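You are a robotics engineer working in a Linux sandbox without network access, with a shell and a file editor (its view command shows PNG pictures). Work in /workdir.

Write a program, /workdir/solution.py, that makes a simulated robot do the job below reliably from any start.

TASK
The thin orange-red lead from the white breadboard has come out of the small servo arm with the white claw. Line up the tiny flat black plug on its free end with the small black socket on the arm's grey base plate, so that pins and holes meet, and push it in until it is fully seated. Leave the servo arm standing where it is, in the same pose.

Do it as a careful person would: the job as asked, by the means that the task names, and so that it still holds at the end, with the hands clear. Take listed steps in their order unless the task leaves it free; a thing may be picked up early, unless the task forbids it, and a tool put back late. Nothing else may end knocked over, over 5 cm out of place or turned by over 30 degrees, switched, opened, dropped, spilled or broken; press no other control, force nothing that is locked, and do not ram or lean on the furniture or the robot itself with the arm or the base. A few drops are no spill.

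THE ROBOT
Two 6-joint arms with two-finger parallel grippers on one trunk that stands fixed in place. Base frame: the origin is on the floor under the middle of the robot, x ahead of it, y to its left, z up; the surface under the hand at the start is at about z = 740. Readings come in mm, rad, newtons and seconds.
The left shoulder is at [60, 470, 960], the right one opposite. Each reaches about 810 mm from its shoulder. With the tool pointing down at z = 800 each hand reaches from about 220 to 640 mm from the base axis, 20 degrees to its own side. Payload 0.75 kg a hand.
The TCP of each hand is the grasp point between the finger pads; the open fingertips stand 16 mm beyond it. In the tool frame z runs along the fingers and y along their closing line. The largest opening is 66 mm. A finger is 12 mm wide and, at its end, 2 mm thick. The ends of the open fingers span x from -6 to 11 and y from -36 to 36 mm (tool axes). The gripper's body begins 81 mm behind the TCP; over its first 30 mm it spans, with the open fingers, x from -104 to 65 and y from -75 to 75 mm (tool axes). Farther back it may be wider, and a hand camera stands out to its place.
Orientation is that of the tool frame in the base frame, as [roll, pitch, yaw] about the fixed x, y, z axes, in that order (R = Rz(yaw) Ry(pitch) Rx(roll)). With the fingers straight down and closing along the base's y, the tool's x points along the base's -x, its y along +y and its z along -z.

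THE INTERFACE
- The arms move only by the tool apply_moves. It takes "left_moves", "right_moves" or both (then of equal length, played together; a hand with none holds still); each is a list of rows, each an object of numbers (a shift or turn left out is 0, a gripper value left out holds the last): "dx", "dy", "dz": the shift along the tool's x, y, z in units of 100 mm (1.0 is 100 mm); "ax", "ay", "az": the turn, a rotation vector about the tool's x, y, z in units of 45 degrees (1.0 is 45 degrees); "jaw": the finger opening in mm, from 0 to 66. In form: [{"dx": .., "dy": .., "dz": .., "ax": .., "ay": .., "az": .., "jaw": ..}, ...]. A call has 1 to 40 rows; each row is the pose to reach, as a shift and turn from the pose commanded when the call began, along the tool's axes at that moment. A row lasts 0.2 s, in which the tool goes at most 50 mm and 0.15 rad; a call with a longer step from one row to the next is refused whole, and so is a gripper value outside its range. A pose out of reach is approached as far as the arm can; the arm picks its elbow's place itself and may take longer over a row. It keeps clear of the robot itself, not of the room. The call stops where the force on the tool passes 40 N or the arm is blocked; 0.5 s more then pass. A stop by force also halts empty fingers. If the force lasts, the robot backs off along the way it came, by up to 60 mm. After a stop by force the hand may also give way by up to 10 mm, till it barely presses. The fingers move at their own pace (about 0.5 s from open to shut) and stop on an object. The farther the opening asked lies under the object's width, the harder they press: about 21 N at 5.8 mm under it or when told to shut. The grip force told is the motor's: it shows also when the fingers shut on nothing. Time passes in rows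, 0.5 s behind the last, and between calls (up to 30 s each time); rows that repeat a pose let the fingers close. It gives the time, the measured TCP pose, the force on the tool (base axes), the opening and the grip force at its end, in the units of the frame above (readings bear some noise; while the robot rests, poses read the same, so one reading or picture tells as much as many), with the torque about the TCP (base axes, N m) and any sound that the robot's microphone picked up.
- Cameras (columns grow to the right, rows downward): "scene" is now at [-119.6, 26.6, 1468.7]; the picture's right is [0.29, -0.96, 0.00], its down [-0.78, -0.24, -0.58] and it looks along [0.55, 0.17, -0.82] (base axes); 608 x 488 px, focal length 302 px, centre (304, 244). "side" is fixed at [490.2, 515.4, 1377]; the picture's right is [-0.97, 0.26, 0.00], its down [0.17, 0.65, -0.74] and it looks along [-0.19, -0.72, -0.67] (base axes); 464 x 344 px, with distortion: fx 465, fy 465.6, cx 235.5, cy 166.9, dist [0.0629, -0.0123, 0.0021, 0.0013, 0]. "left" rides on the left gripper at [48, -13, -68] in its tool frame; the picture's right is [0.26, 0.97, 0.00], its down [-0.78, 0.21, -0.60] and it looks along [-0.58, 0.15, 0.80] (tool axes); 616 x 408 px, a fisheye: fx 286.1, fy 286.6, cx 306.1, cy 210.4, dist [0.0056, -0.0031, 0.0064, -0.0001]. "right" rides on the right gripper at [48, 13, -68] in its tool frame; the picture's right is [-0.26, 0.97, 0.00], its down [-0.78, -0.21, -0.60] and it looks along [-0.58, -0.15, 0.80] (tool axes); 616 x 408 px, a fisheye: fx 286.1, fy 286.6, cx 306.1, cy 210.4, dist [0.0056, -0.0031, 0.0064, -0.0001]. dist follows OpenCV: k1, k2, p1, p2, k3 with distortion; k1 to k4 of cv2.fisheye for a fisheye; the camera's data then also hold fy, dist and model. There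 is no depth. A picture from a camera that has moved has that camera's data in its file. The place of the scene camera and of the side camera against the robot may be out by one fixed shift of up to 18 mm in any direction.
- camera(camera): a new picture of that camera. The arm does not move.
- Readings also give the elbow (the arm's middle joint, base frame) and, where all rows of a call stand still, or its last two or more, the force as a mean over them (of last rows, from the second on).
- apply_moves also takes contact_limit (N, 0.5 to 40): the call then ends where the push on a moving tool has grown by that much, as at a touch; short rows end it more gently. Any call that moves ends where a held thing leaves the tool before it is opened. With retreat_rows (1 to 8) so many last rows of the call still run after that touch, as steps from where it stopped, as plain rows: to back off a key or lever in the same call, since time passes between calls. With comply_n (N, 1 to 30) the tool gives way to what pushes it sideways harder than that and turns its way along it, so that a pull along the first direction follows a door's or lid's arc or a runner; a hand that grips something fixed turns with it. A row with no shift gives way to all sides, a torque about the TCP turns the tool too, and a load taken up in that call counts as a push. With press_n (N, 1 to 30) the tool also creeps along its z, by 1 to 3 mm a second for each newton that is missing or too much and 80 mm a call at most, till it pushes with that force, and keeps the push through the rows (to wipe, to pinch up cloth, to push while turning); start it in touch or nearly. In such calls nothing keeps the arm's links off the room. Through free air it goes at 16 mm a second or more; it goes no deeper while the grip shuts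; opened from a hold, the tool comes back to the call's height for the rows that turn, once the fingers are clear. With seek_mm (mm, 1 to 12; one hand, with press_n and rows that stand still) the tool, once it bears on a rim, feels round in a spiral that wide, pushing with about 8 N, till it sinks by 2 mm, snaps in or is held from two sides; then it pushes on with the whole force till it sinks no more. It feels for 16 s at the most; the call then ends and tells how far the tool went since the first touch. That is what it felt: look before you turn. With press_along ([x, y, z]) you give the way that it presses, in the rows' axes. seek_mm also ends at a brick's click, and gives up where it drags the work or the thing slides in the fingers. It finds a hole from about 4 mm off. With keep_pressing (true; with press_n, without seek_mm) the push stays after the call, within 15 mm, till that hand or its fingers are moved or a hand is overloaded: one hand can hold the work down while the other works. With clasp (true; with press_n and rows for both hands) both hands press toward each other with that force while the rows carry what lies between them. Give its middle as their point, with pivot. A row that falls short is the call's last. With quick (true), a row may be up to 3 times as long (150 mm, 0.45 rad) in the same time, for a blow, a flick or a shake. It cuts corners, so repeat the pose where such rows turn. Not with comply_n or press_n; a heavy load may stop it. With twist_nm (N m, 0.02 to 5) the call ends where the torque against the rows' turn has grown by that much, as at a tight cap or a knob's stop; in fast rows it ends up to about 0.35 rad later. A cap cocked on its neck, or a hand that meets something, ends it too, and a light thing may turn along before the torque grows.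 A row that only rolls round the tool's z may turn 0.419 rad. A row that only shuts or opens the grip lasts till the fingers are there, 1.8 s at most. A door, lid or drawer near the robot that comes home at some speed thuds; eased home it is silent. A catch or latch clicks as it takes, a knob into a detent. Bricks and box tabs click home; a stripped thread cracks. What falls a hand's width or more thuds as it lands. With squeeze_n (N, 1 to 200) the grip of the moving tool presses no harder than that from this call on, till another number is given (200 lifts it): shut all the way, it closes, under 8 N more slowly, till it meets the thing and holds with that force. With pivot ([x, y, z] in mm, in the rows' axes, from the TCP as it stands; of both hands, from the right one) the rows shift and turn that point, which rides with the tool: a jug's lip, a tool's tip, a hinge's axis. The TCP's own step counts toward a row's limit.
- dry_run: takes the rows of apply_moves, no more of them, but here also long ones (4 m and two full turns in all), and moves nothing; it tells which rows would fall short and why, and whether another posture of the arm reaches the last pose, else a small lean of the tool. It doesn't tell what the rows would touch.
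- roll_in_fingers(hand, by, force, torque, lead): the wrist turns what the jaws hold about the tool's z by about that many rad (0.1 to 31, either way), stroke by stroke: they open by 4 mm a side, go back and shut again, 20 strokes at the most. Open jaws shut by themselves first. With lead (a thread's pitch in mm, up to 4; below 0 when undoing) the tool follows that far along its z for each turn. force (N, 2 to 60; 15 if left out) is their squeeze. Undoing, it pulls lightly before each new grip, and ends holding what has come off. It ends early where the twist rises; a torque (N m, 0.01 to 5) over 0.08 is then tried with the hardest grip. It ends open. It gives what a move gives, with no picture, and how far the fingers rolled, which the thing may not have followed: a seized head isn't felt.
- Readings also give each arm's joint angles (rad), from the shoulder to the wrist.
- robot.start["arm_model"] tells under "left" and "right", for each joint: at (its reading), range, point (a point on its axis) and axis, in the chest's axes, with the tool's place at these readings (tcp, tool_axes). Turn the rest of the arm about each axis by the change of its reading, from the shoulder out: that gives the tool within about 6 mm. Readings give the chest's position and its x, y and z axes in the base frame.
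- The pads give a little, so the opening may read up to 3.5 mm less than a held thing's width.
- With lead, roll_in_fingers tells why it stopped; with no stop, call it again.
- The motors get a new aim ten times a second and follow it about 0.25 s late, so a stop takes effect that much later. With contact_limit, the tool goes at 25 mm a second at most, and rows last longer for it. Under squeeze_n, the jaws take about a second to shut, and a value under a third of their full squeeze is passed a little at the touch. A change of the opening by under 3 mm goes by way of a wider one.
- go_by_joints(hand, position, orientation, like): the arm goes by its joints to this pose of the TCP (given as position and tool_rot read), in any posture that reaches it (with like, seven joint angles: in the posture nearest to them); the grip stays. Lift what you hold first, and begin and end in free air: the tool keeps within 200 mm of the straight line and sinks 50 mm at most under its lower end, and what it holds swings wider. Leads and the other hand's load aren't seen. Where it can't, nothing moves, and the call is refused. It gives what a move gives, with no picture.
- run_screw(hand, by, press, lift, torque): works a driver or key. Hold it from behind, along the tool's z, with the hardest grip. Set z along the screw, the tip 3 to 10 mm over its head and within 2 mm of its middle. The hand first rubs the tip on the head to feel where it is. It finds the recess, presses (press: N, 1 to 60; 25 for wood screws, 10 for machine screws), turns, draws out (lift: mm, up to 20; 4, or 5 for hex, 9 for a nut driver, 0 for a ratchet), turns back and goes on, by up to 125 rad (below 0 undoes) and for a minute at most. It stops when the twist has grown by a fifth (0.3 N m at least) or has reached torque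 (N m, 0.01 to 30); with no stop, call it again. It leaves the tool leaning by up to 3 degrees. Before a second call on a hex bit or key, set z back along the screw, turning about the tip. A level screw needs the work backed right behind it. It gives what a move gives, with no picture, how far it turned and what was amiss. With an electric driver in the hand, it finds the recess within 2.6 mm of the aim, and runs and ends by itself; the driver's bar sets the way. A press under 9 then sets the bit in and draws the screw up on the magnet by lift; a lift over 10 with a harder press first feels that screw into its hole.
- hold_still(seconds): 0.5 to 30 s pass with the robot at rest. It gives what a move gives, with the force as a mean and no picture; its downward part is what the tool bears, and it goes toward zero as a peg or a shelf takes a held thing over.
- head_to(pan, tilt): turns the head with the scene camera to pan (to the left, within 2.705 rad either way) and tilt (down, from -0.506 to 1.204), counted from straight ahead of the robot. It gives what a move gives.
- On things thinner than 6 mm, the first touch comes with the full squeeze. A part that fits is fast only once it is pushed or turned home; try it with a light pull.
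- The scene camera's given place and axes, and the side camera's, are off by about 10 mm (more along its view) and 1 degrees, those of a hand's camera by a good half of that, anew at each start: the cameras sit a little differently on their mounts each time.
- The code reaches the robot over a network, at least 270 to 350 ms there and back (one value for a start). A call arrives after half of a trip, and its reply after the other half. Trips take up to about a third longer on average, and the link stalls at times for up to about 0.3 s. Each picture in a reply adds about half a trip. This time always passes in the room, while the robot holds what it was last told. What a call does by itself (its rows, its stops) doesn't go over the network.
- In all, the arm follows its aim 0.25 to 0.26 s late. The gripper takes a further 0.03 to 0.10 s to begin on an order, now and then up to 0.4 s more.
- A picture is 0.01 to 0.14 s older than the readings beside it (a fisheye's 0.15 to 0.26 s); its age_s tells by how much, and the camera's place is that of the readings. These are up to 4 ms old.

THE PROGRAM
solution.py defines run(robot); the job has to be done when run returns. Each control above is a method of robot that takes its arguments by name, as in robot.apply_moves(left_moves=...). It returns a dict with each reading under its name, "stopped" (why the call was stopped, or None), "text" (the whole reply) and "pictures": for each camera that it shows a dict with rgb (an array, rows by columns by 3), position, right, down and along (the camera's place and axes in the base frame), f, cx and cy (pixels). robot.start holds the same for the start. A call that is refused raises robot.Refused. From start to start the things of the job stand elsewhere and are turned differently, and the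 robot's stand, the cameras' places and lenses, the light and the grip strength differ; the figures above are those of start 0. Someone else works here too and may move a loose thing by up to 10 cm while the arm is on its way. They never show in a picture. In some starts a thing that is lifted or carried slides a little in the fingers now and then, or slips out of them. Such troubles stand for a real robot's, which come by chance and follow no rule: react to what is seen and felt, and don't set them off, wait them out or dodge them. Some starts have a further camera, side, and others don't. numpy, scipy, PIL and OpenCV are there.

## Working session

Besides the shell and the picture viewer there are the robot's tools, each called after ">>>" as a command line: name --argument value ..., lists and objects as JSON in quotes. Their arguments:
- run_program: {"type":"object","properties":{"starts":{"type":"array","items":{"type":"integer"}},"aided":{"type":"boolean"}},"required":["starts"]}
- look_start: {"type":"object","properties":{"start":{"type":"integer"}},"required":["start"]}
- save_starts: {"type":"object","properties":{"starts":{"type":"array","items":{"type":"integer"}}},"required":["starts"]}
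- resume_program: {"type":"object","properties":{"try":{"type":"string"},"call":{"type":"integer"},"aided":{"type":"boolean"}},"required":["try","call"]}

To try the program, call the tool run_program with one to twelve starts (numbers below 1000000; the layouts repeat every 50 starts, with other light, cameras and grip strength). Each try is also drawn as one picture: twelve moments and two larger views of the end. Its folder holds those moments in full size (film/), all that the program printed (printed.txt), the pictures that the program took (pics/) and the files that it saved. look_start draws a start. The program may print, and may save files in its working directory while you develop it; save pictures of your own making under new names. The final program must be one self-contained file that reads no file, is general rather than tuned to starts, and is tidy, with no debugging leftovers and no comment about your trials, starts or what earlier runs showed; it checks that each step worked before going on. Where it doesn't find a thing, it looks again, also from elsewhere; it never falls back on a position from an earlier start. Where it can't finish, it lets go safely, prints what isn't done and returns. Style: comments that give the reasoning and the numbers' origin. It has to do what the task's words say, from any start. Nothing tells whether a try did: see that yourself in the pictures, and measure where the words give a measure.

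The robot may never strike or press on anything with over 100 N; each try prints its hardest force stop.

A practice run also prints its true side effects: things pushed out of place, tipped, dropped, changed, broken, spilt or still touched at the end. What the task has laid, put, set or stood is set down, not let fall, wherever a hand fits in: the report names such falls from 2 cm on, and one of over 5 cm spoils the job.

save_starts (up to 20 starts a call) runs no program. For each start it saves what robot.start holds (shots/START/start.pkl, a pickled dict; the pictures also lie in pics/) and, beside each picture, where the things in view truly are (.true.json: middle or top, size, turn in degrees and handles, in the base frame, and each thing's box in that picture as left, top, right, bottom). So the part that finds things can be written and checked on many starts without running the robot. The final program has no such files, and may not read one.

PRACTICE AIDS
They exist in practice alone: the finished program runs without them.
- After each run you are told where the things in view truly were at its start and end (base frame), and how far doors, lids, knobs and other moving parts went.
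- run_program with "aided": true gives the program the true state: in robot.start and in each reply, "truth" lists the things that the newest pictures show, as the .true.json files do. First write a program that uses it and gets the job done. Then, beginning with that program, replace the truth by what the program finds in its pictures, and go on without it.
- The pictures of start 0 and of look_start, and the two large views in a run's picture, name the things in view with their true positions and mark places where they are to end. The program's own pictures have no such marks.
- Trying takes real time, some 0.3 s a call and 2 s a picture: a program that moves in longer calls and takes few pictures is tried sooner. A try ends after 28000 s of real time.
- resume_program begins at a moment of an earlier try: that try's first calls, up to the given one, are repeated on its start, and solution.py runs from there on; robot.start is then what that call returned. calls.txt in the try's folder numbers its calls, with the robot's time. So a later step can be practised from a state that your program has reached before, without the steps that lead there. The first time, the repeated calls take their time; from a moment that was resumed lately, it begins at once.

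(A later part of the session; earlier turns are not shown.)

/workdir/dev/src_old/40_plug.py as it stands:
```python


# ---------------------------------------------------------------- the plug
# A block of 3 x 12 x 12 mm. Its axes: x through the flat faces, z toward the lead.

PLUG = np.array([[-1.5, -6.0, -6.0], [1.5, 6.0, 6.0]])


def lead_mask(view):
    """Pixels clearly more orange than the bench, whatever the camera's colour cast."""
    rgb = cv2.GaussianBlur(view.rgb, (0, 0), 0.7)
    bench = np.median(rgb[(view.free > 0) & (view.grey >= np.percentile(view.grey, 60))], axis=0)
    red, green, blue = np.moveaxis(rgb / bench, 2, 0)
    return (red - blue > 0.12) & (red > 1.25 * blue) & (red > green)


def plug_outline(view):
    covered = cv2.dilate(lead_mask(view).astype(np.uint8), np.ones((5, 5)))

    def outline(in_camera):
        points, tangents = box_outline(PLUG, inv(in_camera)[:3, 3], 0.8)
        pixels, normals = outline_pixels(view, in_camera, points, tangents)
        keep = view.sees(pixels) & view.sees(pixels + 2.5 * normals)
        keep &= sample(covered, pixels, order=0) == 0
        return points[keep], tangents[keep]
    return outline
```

```bash
cd /workdir/dev; wc -l src/*.py *.py; cat src/10_geom.py src/20_view.py
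```

```text
   107 src/10_geom.py
   235 src/20_view.py
    72 src/30_rig.py
   128 src/40_plug.py
   166 src/50_arm.py
   111 src/60_bench.py
   206 src/70_survey.py
    31 ba.py
    65 base0.py
    25 cal.py
    22 cal2.py
    21 cal3.py
    47 dbg.py
     6 dyn.py
    23 e1.py
    11 e2.py
    25 e3.py
    35 fing.py
    45 fing2.py
    21 jit.py
    29 lib.py
    18 mont.py
    39 reach.py
    42 rigfit.py
    53 rigfit2.py
    20 t_far.py
    15 t_plug.py
     8 top.py
    36 util.py
    57 x0.py
    26 x1.py
    12 x2.py
    15 x3.py
    14 x4.py
    29 x5.py
    19 x6.py
    27 x7.py
    19 x8.py
    17 x9.py
    32 y1.py
    13 y2.py
  1942 total
import copy
import functools
import itertools

import cv2
import numpy as np
from scipy.ndimage import gaussian_filter1d, map_coordinates
from scipy.optimize import least_squares
from scipy.spatial.transform import Rotation

TABLE = 740.0
HANDS = ("left", "right")
X, Y, Z = range(3)


class Failed(Exception):
    """A step did not work; the message says what was seen or felt."""


# ---------------------------------------------------------------- poses
# Poses are 4 x 4 matrices in mm, or stacks of them. A "twist" is a shift and a rotation
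# vector. A box is its low and its high corner.

inv = np.linalg.inv


def pose(at=(0, 0, 0), axes=np.eye(3)):
    at = np.asarray(at, float)
    out = np.zeros(np.broadcast_shapes(at.shape[:-1], axes.shape[:-2]) + (4, 4))
    out[..., :3, :3], out[..., :3, 3], out[..., 3, 3] = axes, at, 1
    return out


def about(axis, angle):
    a, b = (axis + 1) % 3, (axis + 2) % 3
    out = np.zeros(np.shape(angle) + (3, 3))
    out[..., axis, axis] = 1
    out[..., a, a] = out[..., b, b] = np.cos(angle)
    out[..., b, a], out[..., a, b] = np.sin(angle), -np.sin(angle)
    return out


def from_twist(twist):
    twist = np.asarray(twist, float)
    return pose(twist[..., :3], Rotation.from_rotvec(twist[..., 3:6]).as_matrix())


def to_twist(frame):
    return np.concatenate([frame[..., :3, 3], Rotation.from_matrix(frame[..., :3, :3]).as_rotvec()], axis=-1)


def apply(frame, points):
    points = np.asarray(points, float)
    origin = frame[..., :3, 3] if points.ndim == 1 else frame[..., None, :3, 3]
    return points @ np.swapaxes(frame[..., :3, :3], -1, -2) + origin


def shifted(frame, by):
    return pose(by) @ frame


def length(v):
    return np.linalg.norm(v, axis=-1)


def unit(v):
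    return v / (length(v)[..., None] + 1e-12)


def combinations(*values):
    """Every combination of the values, as one flat array for each of them."""
    return [a.ravel() for a in np.meshgrid(*values, indexing="ij")]


def pointing_down(heading, lean=0.0):
    """Tool axes: fingers down, tipped by lean toward heading, where the hand's camera looks."""
    return about(Z, heading) @ about(Y, np.pi - lean)


def boxes(*rows):
    return np.array(rows, float).reshape(-1, 2, 3)


def box_skin(box, spacing):
    """Points on the faces of a box."""
    grid = np.stack(combinations(*[np.linspace(a, b, int((b - a) / spacing) + 2) for a, b in box.T]), axis=1)
    return grid[((grid == box[0]) | (grid == box[1])).any(axis=1)]


def box_distance(points, solids, most=60.0):
    """Distance from each point to the nearest box, below zero inside one, and capped at most."""
    out = np.full(points.shape[:-1], most)
    near = ((points > solids.min(axis=(0, 1)) - most) & (points < solids.max(axis=(0, 1)) + most)).all(axis=-1)
    close, best = np.ascontiguousarray(points[near].T, np.float32), out[near]
    for low, high in solids.astype(np.float32)[..., None]:
        gap = np.maximum(low - close, close - high)
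        best = np.minimum(best, np.sqrt((np.maximum(gap, 0) ** 2).sum(axis=0)) + np.minimum(gap.max(axis=0), 0))
    out[near] = best
    return out


def hits(origin, rays, solids, grow=0.0):
    """Distance along each ray to the first box; inf for a miss."""
    rays, origin = np.where(np.abs(rays) < 1e-9, 1e-9, rays)[:, None], origin[..., None, :]
    a, b = (solids[:, 0] - grow - origin) / rays, (solids[:, 1] + grow - origin) / rays
    enter, leave = np.minimum(a, b).max(axis=2), np.maximum(a, b).min(axis=2)
    return np.where((enter < leave) & (leave > 0), enter, np.inf).min(axis=1)


# ---------------------------------------------------------------- pictures

class View:
    """One picture with its lens; frame is the camera's pose in the base frame."""

    def __init__(self, picture):
        self.rgb = np.asarray(picture["rgb"], np.float32)
        self.grey = self.rgb.mean(axis=2)
        self.focal = np.array([picture["f"], picture.get("fy", picture["f"])])
        self.centre = np.array([picture["cx"], picture["cy"]])
        self.fisheye = picture.get("model") == "fisheye"
        self.dist = np.asarray(picture.get("dist", np.zeros(4)), float)
        axes = np.stack([picture[k] for k in ("right", "down", "along")], axis=1)
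        self.frame = pose(picture["position"], Rotation.from_matrix(axes).as_matrix())
        rows, cols = np.indices(self.grey.shape)
        self.free = np.ones(self.grey.shape, np.uint8)
        if self.fisheye:
            # The image circle ends 314 px from the centre.
            self.free[np.hypot(cols - self.centre[0], rows - self.centre[1]) > 305] = 0
        # The bench is the bright thing that fills most of each picture.
        lit = self.grey >= np.percentile(self.grey[self.free > 0], 60)
        self.bench = np.median(self.rgb[lit], axis=0)

    def orange(self):
        """0 to 1: how surely a pixel shows something thin and orange, whatever the colour cast."""
        red, green, blue = np.moveaxis(cv2.GaussianBlur(self.rgb, (0, 0), 0.7) / self.bench, 2, 0)
        warmth = (red - 0.4 * green - 0.6 * blue) / (red + 0.15)
        ridge = cv2.morphologyEx(np.maximum(warmth, 0), cv2.MORPH_TOPHAT, np.ones((15, 15)))
        return np.clip((ridge - 0.06) / 0.2, 0, 1) * self.free

    def black(self):
        """0 to 1: how surely a pixel shows something small and black; shadows are paler."""
        around = cv2.morphologyEx(cv2.blur(self.grey, (3, 3)), cv2.MORPH_CLOSE, np.ones((51, 51)))
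        dark = np.clip((0.65 - self.grey / (around + 1)) / 0.25, 0, 1)
        return dark * (1 - self.orange) * self.free

    def _stretch(self, angle):
        return np.polyval(np.r_[self.dist[3::-1], 1.0], angle * angle)

    def pixels(self, points):
        """Pixels of points given in the camera's axes."""
        xy = points[..., :2]
        if self.fisheye:
            r = np.linalg.norm(xy, axis=-1) + 1e-9
            angle = np.arctan2(r, points[..., 2])
            scale = angle * self._stretch(np.minimum(angle, 1.3)) / r
        else:
            scale = 1 / np.maximum(points[..., 2], 1.0)
        return xy * scale[..., None] * self.focal + self.centre

    def rays(self, pixels):
        """Unit rays, in the camera's axes."""
        xy = (np.asarray(pixels, float) - self.centre) / self.focal
        if not self.fisheye:
            return unit(np.concatenate([xy, np.ones_like(xy[..., :1])], axis=-1))
        bent = angle = np.linalg.norm(xy, axis=-1, keepdims=True) + 1e-9
        for _ in range(4):
            angle = bent / self._stretch(np.minimum(angle, 1.3))
        return np.concatenate([xy / bent * np.sin(angle), np.cos(angle)], axis=-1)

    def project(self, points):
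        return self.pixels(apply(inv(self.frame), points))

    def on_level(self, pixels, z):
        rays = self.rays(pixels) @ self.frame[:3, :3].T
        reach = (z - self.frame[2, 3]) / np.minimum(rays[..., 2:], -1e-3)
        return self.frame[:3, 3] + reach * rays

    def silhouette(self, frame, solids):
        mask = np.zeros(self.grey.shape, np.uint8)
        for box in solids:
            corners = self.project(apply(frame, list(itertools.product(*box.T))))
            cv2.fillConvexPoly(mask, cv2.convexHull(np.round(8 * corners).astype(np.int32)), 1, shift=3)
        return mask > 0

    def sees(self, pixels):
        return sample(self.free, pixels, order=0, mode="constant") > 0

    def edges(self, pixels, normals, reach):
        """Offset along each normal to the best dark-to-bright step, and its slope."""
        steps = np.arange(-reach - 2, reach + 2.01, 0.5)
        line = pixels[:, None] + steps[None, :, None] * normals[:, None]
        side = (normals[:, ::-1] * [1, -1])[:, None]
        profile = sum(sample(self.grey, line + k * side) for k in (-0.7, 0, 0.7)) / 3
        slope = 2 * gaussian_filter1d(profile, 1.6, axis=1, order=1, mode="nearest")
        near = np.exp(-0.5 * (steps / (1.2 * reach)) ** 2)
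        best = np.argmax((slope * near)[:, 4:-4], axis=1) + 4
        left, top, right = (slope[np.arange(len(pixels)), best + k] for k in (-1, 0, 1))
        vertex = 0.5 * (left - right) / np.minimum(left - 2 * top + right, -1e-6)
        return steps[best] + 0.5 * np.clip(vertex, -1.5, 1.5), top


def sample(image, pixels, order=1, mode="nearest"):
    return map_coordinates(image, [pixels[..., 1], pixels[..., 0]], order=order, mode=mode)


def grown(mask, by):
    return cv2.dilate(mask.astype(np.uint8), cv2.getStructuringElement(cv2.MORPH_ELLIPSE, (2 * by + 1,) * 2)) > 0


def box_outline(box, eye, spacing):
    """Points on the outline of a box seen from eye, and directions that run round it."""
    points, tangents = [], []
    facing = np.array([eye < box[0], eye > box[1]])
    for a in range(3):
        b, c = (a + 1) % 3, (a + 2) % 3
        count = max(int((box[1, a] - box[0, a]) / spacing), 1)
        for i, j in itertools.product((0, 1), repeat=2):
            if facing[i, b] == facing[j, c]:
                continue
            edge = np.empty((count, 3))
            edge[:, a] = np.linspace(box[0, a], box[1, a], count + 2)[1:-1]
            edge[:, b], edge[:, c] = box[i, b], box[j, c]
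            along = np.eye(3)[a]
            along *= np.sign(np.cross(edge[0] - eye, along) @ (edge[0] - box.mean(axis=0)))
            points.append(edge)
            tangents.append(np.tile(along, (count, 1)))
    return np.vstack(points), np.vstack(tangents)


def outline_pixels(view, in_camera, points, tangents):
    """Pixels of outline points and their outward normals."""
    pixels = view.pixels(apply(in_camera, points))
    along = unit(view.pixels(apply(in_camera, points + 0.1 * tangents)) - pixels)
    return pixels, along[:, ::-1] * [-1, 1]


def best_slide(view, in_camera, outline, reach=9):
    """The shift across the line of sight that lays most of a small outline on edges.

    Searching all shifts at once keeps the edge of a shadow from catching one side of it.
    """
    points, tangents = outline(in_camera)
    if not len(points):
        return np.zeros(3)
    pixels, normals = outline_pixels(view, in_camera, points, tangents)
    slides = np.stack(combinations(*[np.arange(-reach, reach + 1.0)] * 2), axis=1)
    outer, inner = (sample(view.grey, pixels + slides[:, None] + side * normals) + 5 for side in (1.5, -1.5))
    slide = slides[np.argmax(np.clip(np.log(outer / inner), 0, 0.4).mean(axis=1))]
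    middle = in_camera[:3, 3]
    return view.rays(view.pixels(middle) + slide) * length(middle) - middle


def fit_outlines(sights, spread, reaches, start=None):
    """Finds the parameters that lay dark outlines on the edges in the pictures.

    A sight is (view, place, outline): place(parameters) gives the thing's pose in the
    camera and outline(that pose) its outline. spread is each parameter's prior deviation
    from zero, and reaches are the search widths in px, round by round. Returns the
    parameters, their covariance and the share of the outline that lies on an edge.
    """
    spread = np.asarray(spread, float)
    x = np.zeros(len(spread)) if start is None else np.array(start, float)
    for reach in reaches:
        normal, pull, on_edge = np.diag(spread ** -2.0), -x / spread ** 2, [np.zeros(1)]
        noise = max(0.4, reach / 5)
        for view, place, outline in sights:
            points, tangents = outline(place(x))
            if not len(points):
                continue
            pixels, normals = outline_pixels(view, place(x), points, tangents)
            offset, slope = view.edges(pixels, normals, reach)
            moved = np.stack([apply(place(x + step), points) for step in 1e-4 * np.eye(len(x))])
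            jacobian = ((view.pixels(moved) - pixels) * normals).sum(axis=2).T / 1e-4
            # Grain gives slopes of up to 4 grey levels a pixel; outliers fade out.
            weight = np.clip((slope - 4) / 10, 0, 1) / (1 + (offset / (2 * noise)) ** 2) ** 2
            normal += jacobian.T @ (jacobian * weight[:, None]) / noise ** 2
            pull += jacobian.T @ (weight * offset) / noise ** 2
            on_edge.append((slope > 6) & (np.abs(offset) < 1.0))
        x = x + np.linalg.solve(normal, pull)
    return x, np.linalg.inv(normal), np.concatenate(on_edge).mean()


# ---------------------------------------------------------------- the fingers
# Triangulated from hand pictures at several openings, in tool axes, for the finger on
# the +y side with the jaws shut. Its inner face leans back by 6 degrees.

FINGER_EDGES = [([5.9, -0.1, 16.0], [0.3, -0.1, 16.0], 8),
                ([-2.76, 0.24, 12.73], [-25.64, 6.61, -50.0], 16),
                ([15.45, 17.73, -20.0], [8.58, 3.14, 14.0], 12)]
FINGER_BLADE = np.array([[8.2, 0, 16], [-1.6, 0, 16], [8.2, 2.3, 16], [-1.6, 2.3, 16],
                         [-32.3, 8.5, -68], [-32.3, 30, -68], [19.7, 5.8, -42], [19.7, 27, -42]])
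FINGER_ROOT = np.array([[x, y, z] for y in (6.0, 34.0) for x, z in
                        ((19, -40), (26, -44), (30, -50), (31, -58), (24, -75), (-32, -75))])
FINGERTIP = np.array([3.3, 0.0, 16.0])


def nominal_mount(hand):
    """The hand camera in the tool frame, as the robot's description gives it."""
    side = 1 if hand == "right" else -1
    along, right = np.array([-0.577, -0.153 * side, 0.802]), np.array([-0.256 * side, 0.967, 0])
    axes = np.stack([right, np.cross(along, right), along], axis=1)
    return pose([47.6, 12.6 * side, -67.7], Rotation.from_matrix(axes).as_matrix())


def finger_outline(opening):
    points, tangents = [], []
    for side, (a, b, count) in itertools.product((-1, 1), FINGER_EDGES):
        points.append((np.linspace(a, b, count) + [0, opening / 2, 0]) * [1, side, 1])
        tangents.append(np.tile(unit(np.subtract(b, a)) * [side, 1, side], (count, 1)))
    return np.vstack(points), np.vstack(tangents)


def finger_mask(view, mount, opening):
    mask = np.zeros(view.grey.shape, np.uint8)
    for side, part in itertools.product((-1, 1), (FINGER_BLADE, FINGER_ROOT)):
        corners = apply(inv(mount), (part + [0, opening / 2, 0]) * [1, side, 1])
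        for trio in itertools.combinations(corners, 3):
            rim = np.vstack([np.linspace(trio[k - 1], trio[k], 8) for k in range(3)])
            cv2.fillPoly(mask, [np.round(8 * view.pixels(rim)).astype(np.int32)], 1, shift=3)
    return mask


def fit_mount(hand, shots):
    """The camera's true place in the tool frame from (view, opening) pairs, and the fit's share."""
    nominal = nominal_mount(hand)
    shifts = np.array(list(itertools.product(range(-10, 11, 2), range(-10, 11, 2),
                                             range(-24, 25, 4))), float)
    score = np.zeros(len(shifts))
    sights = []
    for view, opening in shots:
        outline = finger_outline(opening)
        _, normals = outline_pixels(view, inv(nominal), *outline)
        pixels = view.pixels(apply(inv(nominal), outline[0]) - shifts[:, None])
        bright = (view.grey > 0.45 * np.percentile(view.grey, 85)).astype(np.float32)
        bright = cv2.GaussianBlur(bright, (0, 0), 3)
        score += (sample(bright, pixels + 5 * normals) - sample(bright, pixels - 5 * normals)).mean(axis=1)
        sights.append((view, lambda x: inv(nominal @ from_twist(x)), lambda _, o=outline: o))
    x, _, share = fit_outlines(sights, [4, 4, 8, 0.007, 0.007, 0.007], (12, 8, 5, 3, 2, 2),
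                               np.r_[shifts[np.argmax(score)], 0, 0, 0])
    return nominal @ from_twist(x), share
```

```bash
cd /workdir/dev; cat src/30_rig.py src/40_plug.py
```

```text
# ---------------------------------------------------------------- the servo arm
# Its dark parts as boxes (low corner, high corner), triangulated from hand pictures and
# scaled to its 120 x 110 mm plate. Origin: on the bench under the turntable's axis;
# x points to the claw.

RIG = boxes(
    [-57.9, 12.2, 9.2, -46.3, 29.7, 15.7],     # socket
    [-37.8, -52.7, 9.2, 37.5, -32.5, 16.6],    # display
    [-29.7, -9.8, 9.2, 10.1, 9.6, 45.3],       # base servo
    [-37.0, -9.0, 35.5, 17.2, 9.0, 38.0],      # its flange
    [-15.9, -22.3, 53.0, 15.6, 16.6, 54.6],    # turntable
    [-9.7, -20.2, 56.2, 9.7, 15.6, 95.2],      # shoulder servo
    [-12.8, -22.3, 53.2, 12.5, -20.7, 103.2],  # its bracket
    [-10.7, 23.2, 75.0, 36.1, 24.8, 96.1],     # boom: two cheeks, front and servo
    [-10.8, -24.8, 75.0, 34.6, -23.2, 96.0],
    [34.0, -38.7, 74.0, 35.8, 24.7, 97.1],
    [35.8, -29.8, 75.7, 71.9, 9.7, 95.1],
    [-36.5, -7.7, 9.2, 17.3, 7.7, 35.1],       # from here on rough hulls of posts, knob, wrist
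    [-8.6, -20.2, 95.6, 8.6, 8.6, 102.3],
    [-6.7, -36.5, 79.3, 6.7, -25.0, 92.7],
    [35.5, -36.5, 77.4, 64.3, 17.3, 93.7],
    [72.0, -21.1, 63.0, 120.0, 21.1, 91.8])
RIG_SHARP = 11
TOWER = np.vstack([RIG[2:], boxes([120, -34, 78, 172, 34, 98])])  # with the white claw
FOOT = np.vstack([RIG[:2], boxes([-60, -55, 0, 60, 55, 9])])      # with the plate


def rig_outline(view):
    def outline(in_camera):
        eye = inv(in_camera)[:3, 3]
        parts = [box_outline(box, eye, 3.0 if k else 1.0) for k, box in enumerate(RIG[:RIG_SHARP])]
        points, tangents = (np.vstack(part) for part in zip(*parts))
        pixels, normals = outline_pixels(view, in_camera, points, tangents)
        keep = view.sees(pixels - 2 * normals)
        for out in (1.0, 3.5):
            # An edge counts only where something bright lies behind it.
            beside = pixels + out * normals
            keep &= view.sees(beside)
            keep &= np.isinf(hits(eye, view.rays(beside) @ in_camera[:3, :3], RIG))
        return points[keep], tangents[keep]
    return outline


def match_shape(view, solids, guess, reach, turns):
    """Slides and turns a dark thing on the bench till its silhouette fits; gives (score, pose).

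    The score is the dark share of the silhouette less that of a rim round it.
    """
    dark = np.clip((0.55 - view.grey / view.bench.mean()) / 0.2, 0, 1).astype(np.float32)
    dark[view.free == 0] = 0.4
    middle = solids.mean(axis=(0, 1))
    centre = apply(guess, middle)
    scale = view.focal[0] / length(centre - view.frame[:3, 3])
    span = int(reach * scale) + 1
    dark = np.pad(dark, span, constant_values=0.4)
    best = (-1.0, guess)
    for angle in turns:
        turned = guess @ pose(middle, about(Z, angle)) @ pose(-middle)
        inside = view.silhouette(turned, solids)
        rim = grown(inside, int(10 * scale) + 1) & ~inside
        if not rim.any():
            continue
        x, y, w, h = cv2.boundingRect((rim | inside).astype(np.uint8))
        inside, rim = inside[y:y + h, x:x + w], rim[y:y + h, x:x + w]
        template = (inside / inside.sum() - rim / rim.sum()).astype(np.float32)
        scores = cv2.matchTemplate(dark[y:y + h + 2 * span, x:x + w + 2 * span], template, cv2.TM_CCORR)
        _, score, _, at = cv2.minMaxLoc(scores)
        if score > best[0]:
            best = (score, shifted(turned, view.on_level(view.project(centre) + at - span, centre[2]) - centre))
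    return best


# ---------------------------------------------------------------- the plug and its lead
# A block of 3 x 12 x 12 mm. Its axes: x through the flat faces, z toward the lead.

PLUG = np.array([[-1.5, -6.0, -6.0], [1.5, 6.0, 6.0]])
LEAD_HEIGHT = 45.0  # the lead arches about 30 mm high from a standing plug
LEAD_STEP = 4.0


def sphere(count):
    """Evenly spread unit vectors."""
    z, round_ = np.linspace(-1, 1, count), 2.39996 * np.arange(count)
    return np.c_[np.sqrt(1 - z * z) * np.cos(round_), np.sqrt(1 - z * z) * np.sin(round_), z]


def plug_outline(view):
    covered = grown(view.orange > 0.5, 2)

    def outline(in_camera):
        points, tangents = box_outline(PLUG, inv(in_camera)[:3, 3], 0.8)
        pixels, normals = outline_pixels(view, in_camera, points, tangents)
        keep = view.sees(pixels) & view.sees(pixels + 2.5 * normals) & ~sample(covered, pixels, order=0)
        return points[keep], tangents[keep]
    return outline


def plug_spots(view):
    """Middles of lone black spots of the plug's size, and how surely a lead runs up to each."""
    black = (view.black > 0.5).astype(np.uint8)
    joined = cv2.morphologyEx(black, cv2.MORPH_OPEN, np.ones((2, 2)))
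    joined = cv2.morphologyEx(joined, cv2.MORPH_CLOSE, np.ones((7, 7)))  # the lead may cross it
    _, labels, stats, middles = cv2.connectedComponentsWithStats(joined * view.free)
    scale = length(view.on_level(middles, TABLE) - view.frame[:3, 3]) / view.focal[0]
    area, span = stats[:, 4] * scale ** 2, stats[:, 2:4].max(axis=1) * scale
    spots = np.flatnonzero((area > 20) & (area < 500) & (span > 7) & (span < 36) & (scale < 4))
    wire, weights = view.orange * ~grown(black, 1), []
    for k in spots:
        (x, y), r = middles[k].astype(int), int(25 / scale[k])
        patch = np.s_[max(y - r, 0):y + r + 1, max(x - r, 0):x + r + 1]
        lead = wire[patch].sum() * scale[k] ** 2
        clutter = black[patch][~grown(labels[patch] == k, 2)].sum() * scale[k] ** 2
        weights.append((0.3 + 0.7 * min(lead / 20, 1)) / (1 + clutter / 100))
    return middles[spots], np.array(weights)


def plug_places(views):
    """Points that look like the plug in two views or more, the likeliest first."""
    spots = [(k, view.frame[:3, 3], view.frame[:3, :3] @ ray)
             for k, view in enumerate(views) for ray in view.rays(plug_spots(view)[0])]
    found = []
    for (i, a, u), (j, b, v) in itertools.combinations(spots, 2):
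        if i == j or u @ v > 0.985:
            continue
        s, t = np.linalg.lstsq(np.c_[u, -v], b - a, rcond=None)[0]
        point = (a + s * u + b + t * v) / 2
        if min(s, t) > 60 and length(a + s * u - point) < 3 and point[2] > TABLE - 8:
            votes = np.zeros(len(views))
            for k, eye, ray in spots:
                votes[k] = max(votes[k], 1 - length(np.cross(point - eye, ray)) / 10)
            found.append((votes.sum(), point))
    places = []
    for _, point in sorted(found, key=lambda entry: -entry[0]):
        if all(length(point - place) > 15 for place in places):
            places.append(point)
    return places


def fit_plug(views, near):
    """The plug's pose from close views, and the share of its outline that fits.

    The last view counts as exact; the others' frames are shifted to agree with it.
    """
    ups = sphere(300)
    ups = pointing_down(np.arctan2(ups[:, 1], ups[:, 0]), np.arccos(-ups[:, 2]))
    guesses = pose(near, (ups[:, None] @ about(Z, np.radians(np.arange(0, 180, 12)))).reshape(-1, 3, 3))
    body = apply(guesses, np.stack(combinations([0], [-5.3, 0, 5.3], [-5.3, 0, 5.3]), axis=1))
    stub = apply(guesses, [[0, 0, 8], [0, 0, 10], [0, 0, 12]])
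    score = 0
    for view in views:
        solid, wire = (cv2.GaussianBlur(part, (0, 0), 1.5) for part in (np.maximum(view.black, 0.6 * view.orange), view.orange))
        on_body, on_stub = view.project(body), view.project(stub)
        score = score + np.max([sample(solid, on_body + slide).mean(axis=1) + 0.3 * sample(wire, on_stub + slide).mean(axis=1)
                                for slide in itertools.product(range(-4, 5, 2), repeat=2)], axis=0)
    outlines = [plug_outline(view) for view in views]
    spread = [3, 3, 3, 0.3, 0.3, 0.3] + [0.8] * 3 * (len(views) - 1) + [0.05] * 3

    def placed(guess, k):
        return lambda x: inv(shifted(views[k].frame, x[6 + 3 * k:9 + 3 * k])) @ guess @ from_twist(x)

    fits = []
    for _ in range(5):
        guess = guesses[np.argmax(score)]
        sights = [(view, placed(guess, k), outlines[k]) for k, view in enumerate(views)]
        x = np.zeros(len(spread))
        for reaches in ((5, 4, 3, 2), (3, 2, 2)):
            x[6:] -= np.concatenate([view.frame[:3, :3] @ best_slide(view, place(x), outline) for view, place, outline in sights])
            x, _, share = fit_outlines(sights, spread, reaches, x)
        fits.append((share + score.max() / len(views), share, guess @ from_twist(x), x[6:].reshape(-1, 3)))
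        score[(guesses[:, :3, 2] @ guess[:3, 2] > 0.93) & (np.abs(guesses[:, :3, 0] @ guess[:3, 0]) > 0.93)] = 0
    _, share, plug, shifts = max(fits, key=lambda fit: fit[0])
    for view, shift in zip(views, shifts):
        view.frame = shifted(view.frame, shift)
    # The flat faces are square, so only the lead tells which side is the top.
    sides = plug @ pose(axes=about(X, np.arange(4) * np.pi / 2))
    return max(sides, key=lambda side: trace_lead(views, side, 6)[1] + 0.5 * side[2, 2]), share


def trace_lead(views, plug, steps=45):
    """Points along the lead from the plug on, as far as two views or more show it, and their score."""
    wires = [np.minimum(1.3 * cv2.GaussianBlur(view.orange, (0, 0), 1.5), 1) for view in views]
    fan = sphere(1200)
    paths, scores = apply(plug, [[[0, 0, 6 - LEAD_STEP], [0, 0, 6]]]), np.zeros(1)
    for _ in range(steps):
        straight = unit(paths[:, -1] - paths[:, -2]) @ fan.T
        old, way = np.nonzero(straight > 0.75)
        points = paths[old, -1] + LEAD_STEP * fan[way]
        pixels = [view.project(points) for view in views]
        seen = np.sum([view.sees(at) for view, at in zip(views, pixels)], axis=0)
        support = np.sum([sample(wire, at, mode="constant") for wire, at in zip(wires, pixels)], axis=0) / np.maximum(seen, 2)
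        total = scores[old] + support - 2 * (1 - straight[old, way])
        # A beam of the best paths bridges places where the views leave two ways open.
        best = np.argsort(-total)[:40]
        best = best[(support[best] > 0.55) & (points[best, 2] > TABLE - 3)]
        if not len(best):
            break
        paths, scores = np.concatenate([paths[old[best]], points[best, None]], axis=1), total[best]
    return paths[0, 1:], scores[0]
```

```bash
cd /workdir/dev; cat src/50_arm.py src/60_bench.py
```

```text
# ---------------------------------------------------------------- the robot's arms

# The hand behind the fingers, within the spans of the robot's description: the block on
# its back, the rails, the camera and the wrist.
HAND = boxes([-104, -27, -135, -30, 27, -85], [-35, -75, -111, 35, 75, -81],
             [30, -30, -100, 65, 30, -62], [-35, -38, -230, 45, 38, -111])
WHOLE_HAND = np.vstack([HAND, boxes([-32, -38, -81, 32, 38, -30], [-18, -22, -30, 18, 22, 16])])
HAND_SKIN = np.vstack([box_skin(box, 18) for box in HAND])
FINGER_SKIN = np.vstack([np.linspace(a, b, 10) for a in FINGER_BLADE[:4] for b in FINGER_BLADE[4:]] + [FINGER_ROOT])

STIFFNESS = np.array([135.0, 135, 135, 25, 55, 10])  # N m / rad


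class Link:
    """The robot, with its newest readings."""

    def __init__(self, robot):
        self.robot, self.state = robot, robot.start

    def call(self, name, **arguments):
        try:
            self.state = getattr(self.robot, name)(**arguments)
        except self.robot.Refused as reason:
            raise Failed(f"{name} was refused: {reason}") from reason
        return self.state

    def picture(self, camera):
        return View(self.robot.camera(camera=camera)["pictures"][camera])


class Arm:
    """One arm. Joint vectors are the motors' readings; tool poses are where the hand truly is.

    The two differ by error: an offset for each joint and a small shift of the tool.
    """

    def __init__(self, link, hand):
        self.link, self.hand = link, hand
        self.side = 1 if hand == "right" else -1
        model = link.robot.start["arm_model"][hand]
        points = np.array(model["point"])
        self.shoulder = points[1] + link.robot.start["chest position"]
        self.lengths = length(np.diff([points[1], points[3], points[5], model["tcp"]], axis=0))
        self.crank = np.arccos((points[3, 2] - points[1, 2]) / self.lengths[0]) - model["at"][1]
        self.limits = np.delete(model["range"], 2, axis=0)  # the third joint listed is fixed
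        self.rest = pose([380, self.shoulder[1], TABLE + 260], pointing_down(0))
        self.mount = nominal_mount(hand)
        self.error = np.zeros(9)
        self.bias = np.zeros(6)
        self.command = self.command_for(self.joints)

    def forward(self, q):
        q = np.moveaxis(q, -1, 0)
        yawed = about(Z, self.side * q[0])
        upper, fore = yawed @ about(Y, q[1] + self.crank), yawed @ about(Y, q[1] + q[2])
        tool = fore @ about(Z, self.side * q[3]) @ about(Y, q[4]) @ about(Z, self.side * q[5])
        return pose(self.shoulder + sum(a * link[..., 2] for a, link in zip(self.lengths, (upper, fore, tool))), tool)

    def inverse(self, tool):
        upper, fore, hand = self.lengths
        x, y, z = np.moveaxis(apply(tool, [0, 0, -hand]) - self.shoulder, -1, 0)
        bend = np.arccos(np.clip((x * x + y * y + z * z - upper ** 2 - fore ** 2) / (2 * upper * fore), -1, 1))
        yaw = np.arctan2(y, x)
        pitch = np.arctan2(np.hypot(x, y), z) - np.arctan2(fore * np.sin(bend), upper + fore * np.cos(bend))
        rest = about(Y, -pitch - bend) @ about(Z, -yaw) @ tool[..., :3, :3]
        return np.stack([self.side * yaw, pitch - self.crank, bend + self.crank,
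                         self.side * np.arctan2(rest[..., 1, 2], rest[..., 0, 2]),
                         np.arccos(np.clip(rest[..., 2, 2], -1, 1)),
                         self.side * np.arctan2(rest[..., 2, 1], -rest[..., 2, 0])], axis=-1)

    def true_pose(self, q, error=None):
        error = self.error if error is None else error
        return self.forward(q + error[:6]) @ pose(error[6:])

    def joints_for(self, tool):
        return self.inverse(tool @ pose(-self.error[6:])) - self.error[:6]

    def strain(self, q):
        """0 for an easy posture, more toward a straight elbow or wrist, inf if out of reach."""
        bend, pitch = q[..., 2] - self.crank, q[..., 4]
        within = ((q > self.limits[:, 0] + 0.06) & (q < self.limits[:, 1] - 0.06)).all(axis=-1)
        cost = (np.maximum(0.95 - bend, 0) / 0.3) ** 2 + (np.maximum(0.6 - pitch, 0) / 0.3) ** 2
        return np.where(within & (bend > 0.35) & (pitch > 0.3) & (np.abs(q[..., 3]) < 2.0), cost, np.inf)

    def command_for(self, q, way=0.0):
        """The command that brings the joints to q when they move by way.

        Readings against commands show a sag and, round it, a band in which a joint sticks
        (rad). At the shoulder both grow with the reach.
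        """
        reach = length(apply(self.forward(q), [0, 0, -self.lengths[2]])[:2] - self.shoulder[:2]) / 550
        sag = np.array([0, 0.029 * reach, 0.006, 0, 0, 0])
        band = np.array([0.002, 0.003 + 0.019 * reach, 0.006, 0.003, 0.004, 0.003])
        return q - sag + self.bias + band * np.clip(way / 0.002, -1, 1)

    def reading(self, name):
        return self.link.state[f"{self.hand}_{name}"]

    @property
    def joints(self):
        axes = Rotation.from_euler("xyz", self.reading("tool_rot")).as_matrix()
        return self.inverse(pose(self.reading("position"), axes))

    @property
    def tool(self):
        return self.true_pose(self.joints)

    @property
    def opening(self):
        return self.reading("gripper_width")

    def jump(self, q):
        """An absolute move through free air; it also makes sure what the robot was last told."""
        target = self.forward(self.command_for(q))
        self.link.call("go_by_joints", hand=self.hand, position=target[:3, 3].tolist(),
                       orientation=Rotation.from_matrix(target[:3, :3]).as_euler("xyz").tolist(),
                       like=np.insert(q, 2, 0).tolist())
        self.command = self.command_for(q)

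    def play(self, commands, jaw=None, pace=30.0):
        """Runs straight in the joints from command to command, at most pace mm a row."""
        fine = [self.command]
        for q in commands:
            way = self.forward(np.linspace(fine[-1], q, 11))
            steps = 10 * to_twist(inv(way[:-1]) @ way[1:])
            count = int(max(length(steps[:, :3]).max() / pace, length(steps[:, 3:]).max() / 0.11)) + 1
            fine += list(np.linspace(fine[-1], q, count + 1)[1:])
        for first in range(1, len(fine), 40):
            part = np.array(fine[first:first + 40])
            steps = to_twist(inv(self.forward(self.command)) @ self.forward(part)) / np.repeat([100, np.pi / 4], 3)
            grip = {} if jaw is None else {"jaw": float(jaw)}
            rows = [dict(zip(("dx", "dy", "dz", "ax", "ay", "az"), step), **grip) for step in steps.tolist()]
            reply = self.link.call("apply_moves", **{f"{self.hand}_moves": rows})
            if reply["stopped"]:
                self.command = self.joints
                raise Failed(f"the {self.hand} hand was stopped: {reply['stopped']}")
            self.command = part[-1]

    def follow(self, path, jaw=None, pace=30.0):
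        """Moves through joint vectors, aiming past each by the sag and the friction."""
        commands = [self.command_for(q, q - before) for before, q in zip([self.joints, *path], path)]
        self.play([*commands, commands[-1]], jaw, pace)

    def creep(self, tool, jaw=None, push=(0, 0, 0)):
        """One short, exact step, with the fingertips pushing by push (N).

        What a free step misses by is learnt as bias for the next ones.
        """
        goal = self.joints_for(tool)
        tips = apply(self.forward(goal + 1e-5 * np.eye(7, 6)), FINGERTIP)
        aim = goal + (tips[:6] - tips[6]) / 1e-2 @ push / STIFFNESS
        self.play([self.command_for(aim, aim - self.joints)], jaw)
        if not np.any(push):
            self.bias = np.clip(self.bias + 0.3 * (goal - self.joints), -0.015, 0.015)

    def grip(self, jaw, rows=3):
        self.play([self.command] * rows, jaw)

    def look(self):
        view = self.link.picture(self.hand)
        view.joints = self.joints
        view.frame = self.tool @ self.mount
        view.free[grown(finger_mask(view, self.mount, self.opening), 1)] = 0
        return view


# ---------------------------------------------------------------- the bench

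# The breadboard lies on a black disc, and its knob board reaches 170 mm from the disc's
# middle; the hands keep out of that circle on every side.
DISC = boxes([-64, -25, 4, 64, 25, 50], [-25, -64, 4, 25, 64, 50], [-49, -49, 4, 49, 49, 50])
CONTROLLER = boxes([-80, -80, 0, 80, 80, 95], [-170, -75, 0, 170, 75, 45],
                   [-75, -170, 0, 75, 170, 45], [-130, -130, 0, 130, 130, 45])
DECK = boxes([-300, -700, 0, 190, 700, 840])


class Bench:
    """Where things stand, and how the hands get about between them."""

    def __init__(self, link):
        self.link = link
        self.arms = [Arm(link, hand) for hand in HANDS]
        self.rig = self.controller = None
        self.random = np.random.default_rng(0)

    def other(self, arm):
        return self.arms[arm is self.arms[0]]

    def clearance(self, tools, opening, beside=None):
        """The least gap between a hand and everything else, the other hand at beside included.

        Fingertips may come down to the bench and the socket, so those count 20 mm farther.
        """
        finger = FINGER_SKIN + [0, opening / 2, 0]
        skin = np.vstack([finger, finger * [1, -1, 1], HAND_SKIN])
        spare = 20.0 * (skin[:, 2] > -20)
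        in_rig = apply(inv(self.rig) @ tools, skin)
        gaps = [box_distance(in_rig, TOWER), in_rig[..., 2] + spare, box_distance(in_rig, FOOT) + spare,
                box_distance(apply(inv(self.controller) @ tools, skin), CONTROLLER),
                box_distance(apply(tools, skin), DECK)]
        if beside is not None:
            gaps.append(box_distance(apply(inv(beside) @ tools, skin), WHOLE_HAND) - 15)
        return np.min(gaps, axis=(0, -1))

    def route(self, arm, goal, opening, allowed=lambda tools: True, margin=15.0):
        """Joint vectors that lead clear of everything to the tool pose goal, by up to two detours."""
        beside = self.other(arm).tool
        start, end = arm.joints, arm.joints_for(goal)
        ends = np.array([arm.tool, goal])
        gaps = self.clearance(ends, opening, beside)

        def apart(a, b):
            marks = [FINGERTIP, [-80, 0, -100], [0, 75, -100], [0, -75, -100]]
            return length(apply(a, marks) - apply(b, marks)).mean(axis=-1)

        def free(a, b):
            tools = arm.true_pose(np.linspace(a, b, int(apart(*arm.true_pose(np.array([a, b]))) / 10) + 2))
            # Close to either end the hand needs no more room than it has there.
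            needed = np.minimum(margin, (gaps - 2 + 0.2 * apart(tools[:, None], ends)).min(axis=1))
            return allowed(tools) and (self.clearance(tools, opening, beside) >= needed).all()

        if free(start, end):
            return [end]
        scatter = self.random.normal(size=(1500, 6)) * self.random.uniform(0.2, 1, (1500, 1))
        tools = arm.true_pose(start + self.random.random((1500, 1)) * (end - start))
        tools = tools @ pose(FINGERTIP) @ from_twist(scatter * [0, 0, 0, 0.4, 0.4, 0.7]) @ pose(-FINGERTIP)
        tools = shifted(tools, scatter[:, :3] * [90, 90, 70])
        tools = tools[np.isfinite(arm.strain(arm.joints_for(tools)))]
        tools = tools[self.clearance(tools, opening, beside) > margin]
        firsts, lasts = [], []
        for via in arm.joints_for(tools[np.argsort(apart(tools[:, None], ends).sum(axis=1))]):
            out, back = free(start, via), free(via, end)
            if out and back:
                return [via, end]
            firsts += [via] * int(out)
            lasts += [via] * int(back)
        for i, j in sorted(np.ndindex(min(len(firsts), 40), min(len(lasts), 40)), key=sum):
            if free(firsts[i], lasts[j]):
                return [firsts[i], lasts[j], end]
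        raise Failed(f"the {arm.hand} hand has no clear way")

    def travel(self, arm, goal, jaw=66.0):
        arm.follow(self.route(arm, goal, max(jaw, arm.opening), above_lead), jaw)

    def park(self, arm):
        if length((arm.tool - arm.rest)[:3, 3]) > 50:
            self.travel(arm, arm.rest)

    def view_of(self, arm, target, distances, earlier=(), margin=25.0, small=False):
        """Goes to look at the target, from a direction unlike those of the earlier views."""
        heading, lean, distance = combinations(np.radians(np.arange(0, 360, 15)), (0, 0.2, 0.4, 0.6, 0.75), distances)
        axes = pointing_down(heading, lean)
        gaze = axes @ unit(np.array([-0.25, -0.1 * arm.side, 1.0]))  # free of the fingers
        tools = pose(target - distance[:, None] * gaze, axes) @ pose(-arm.mount[:3, 3])
        joints, beside = arm.joints_for(tools), self.other(arm).tool
        cost = 0.15 * arm.strain(joints) + (distance - distances[0]) / 200 + 0.08 * length(joints - arm.joints) - 0.1 * lean
        cost -= np.min([np.full(len(gaze), 0.8)] + [length(gaze - unit(target - view.frame[:3, 3])) for view in earlier], axis=0)
        cost[apply(tools, FINGERTIP)[:, 2] < TABLE + LEAD_HEIGHT + 5] = np.inf
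        for frame, solids in [(beside, WHOLE_HAND)] + [(self.rig, TOWER)] * small:
            # A dark thing is lost both behind another one and in front of it.
            origin, rays = apply(inv(frame), target), gaze @ frame[:3, :3]
            cost[np.isfinite(hits(origin, -rays, solids, 6.0))] = np.inf
            cost[np.isfinite(hits(origin, rays, solids, 10.0))] += 1.0
        if small:
            cost += np.isfinite(hits(origin, rays, RIG[:2], 10.0)) - 0.5 * np.minimum(lean, 0.6)
        for best in np.argsort(cost)[:np.isfinite(cost).sum()]:
            if self.clearance(tools[best], 66, beside) > margin:
                self.travel(arm, tools[best])
                return arm.look()
        raise Failed(f"the {arm.hand} hand cannot get a view of {np.round(target)}")


def above_lead(tools):
    height = apply(tools, FINGERTIP)[:, 2]
    return height.min() > min(TABLE + LEAD_HEIGHT, height[0], height[-1]) - 3
```

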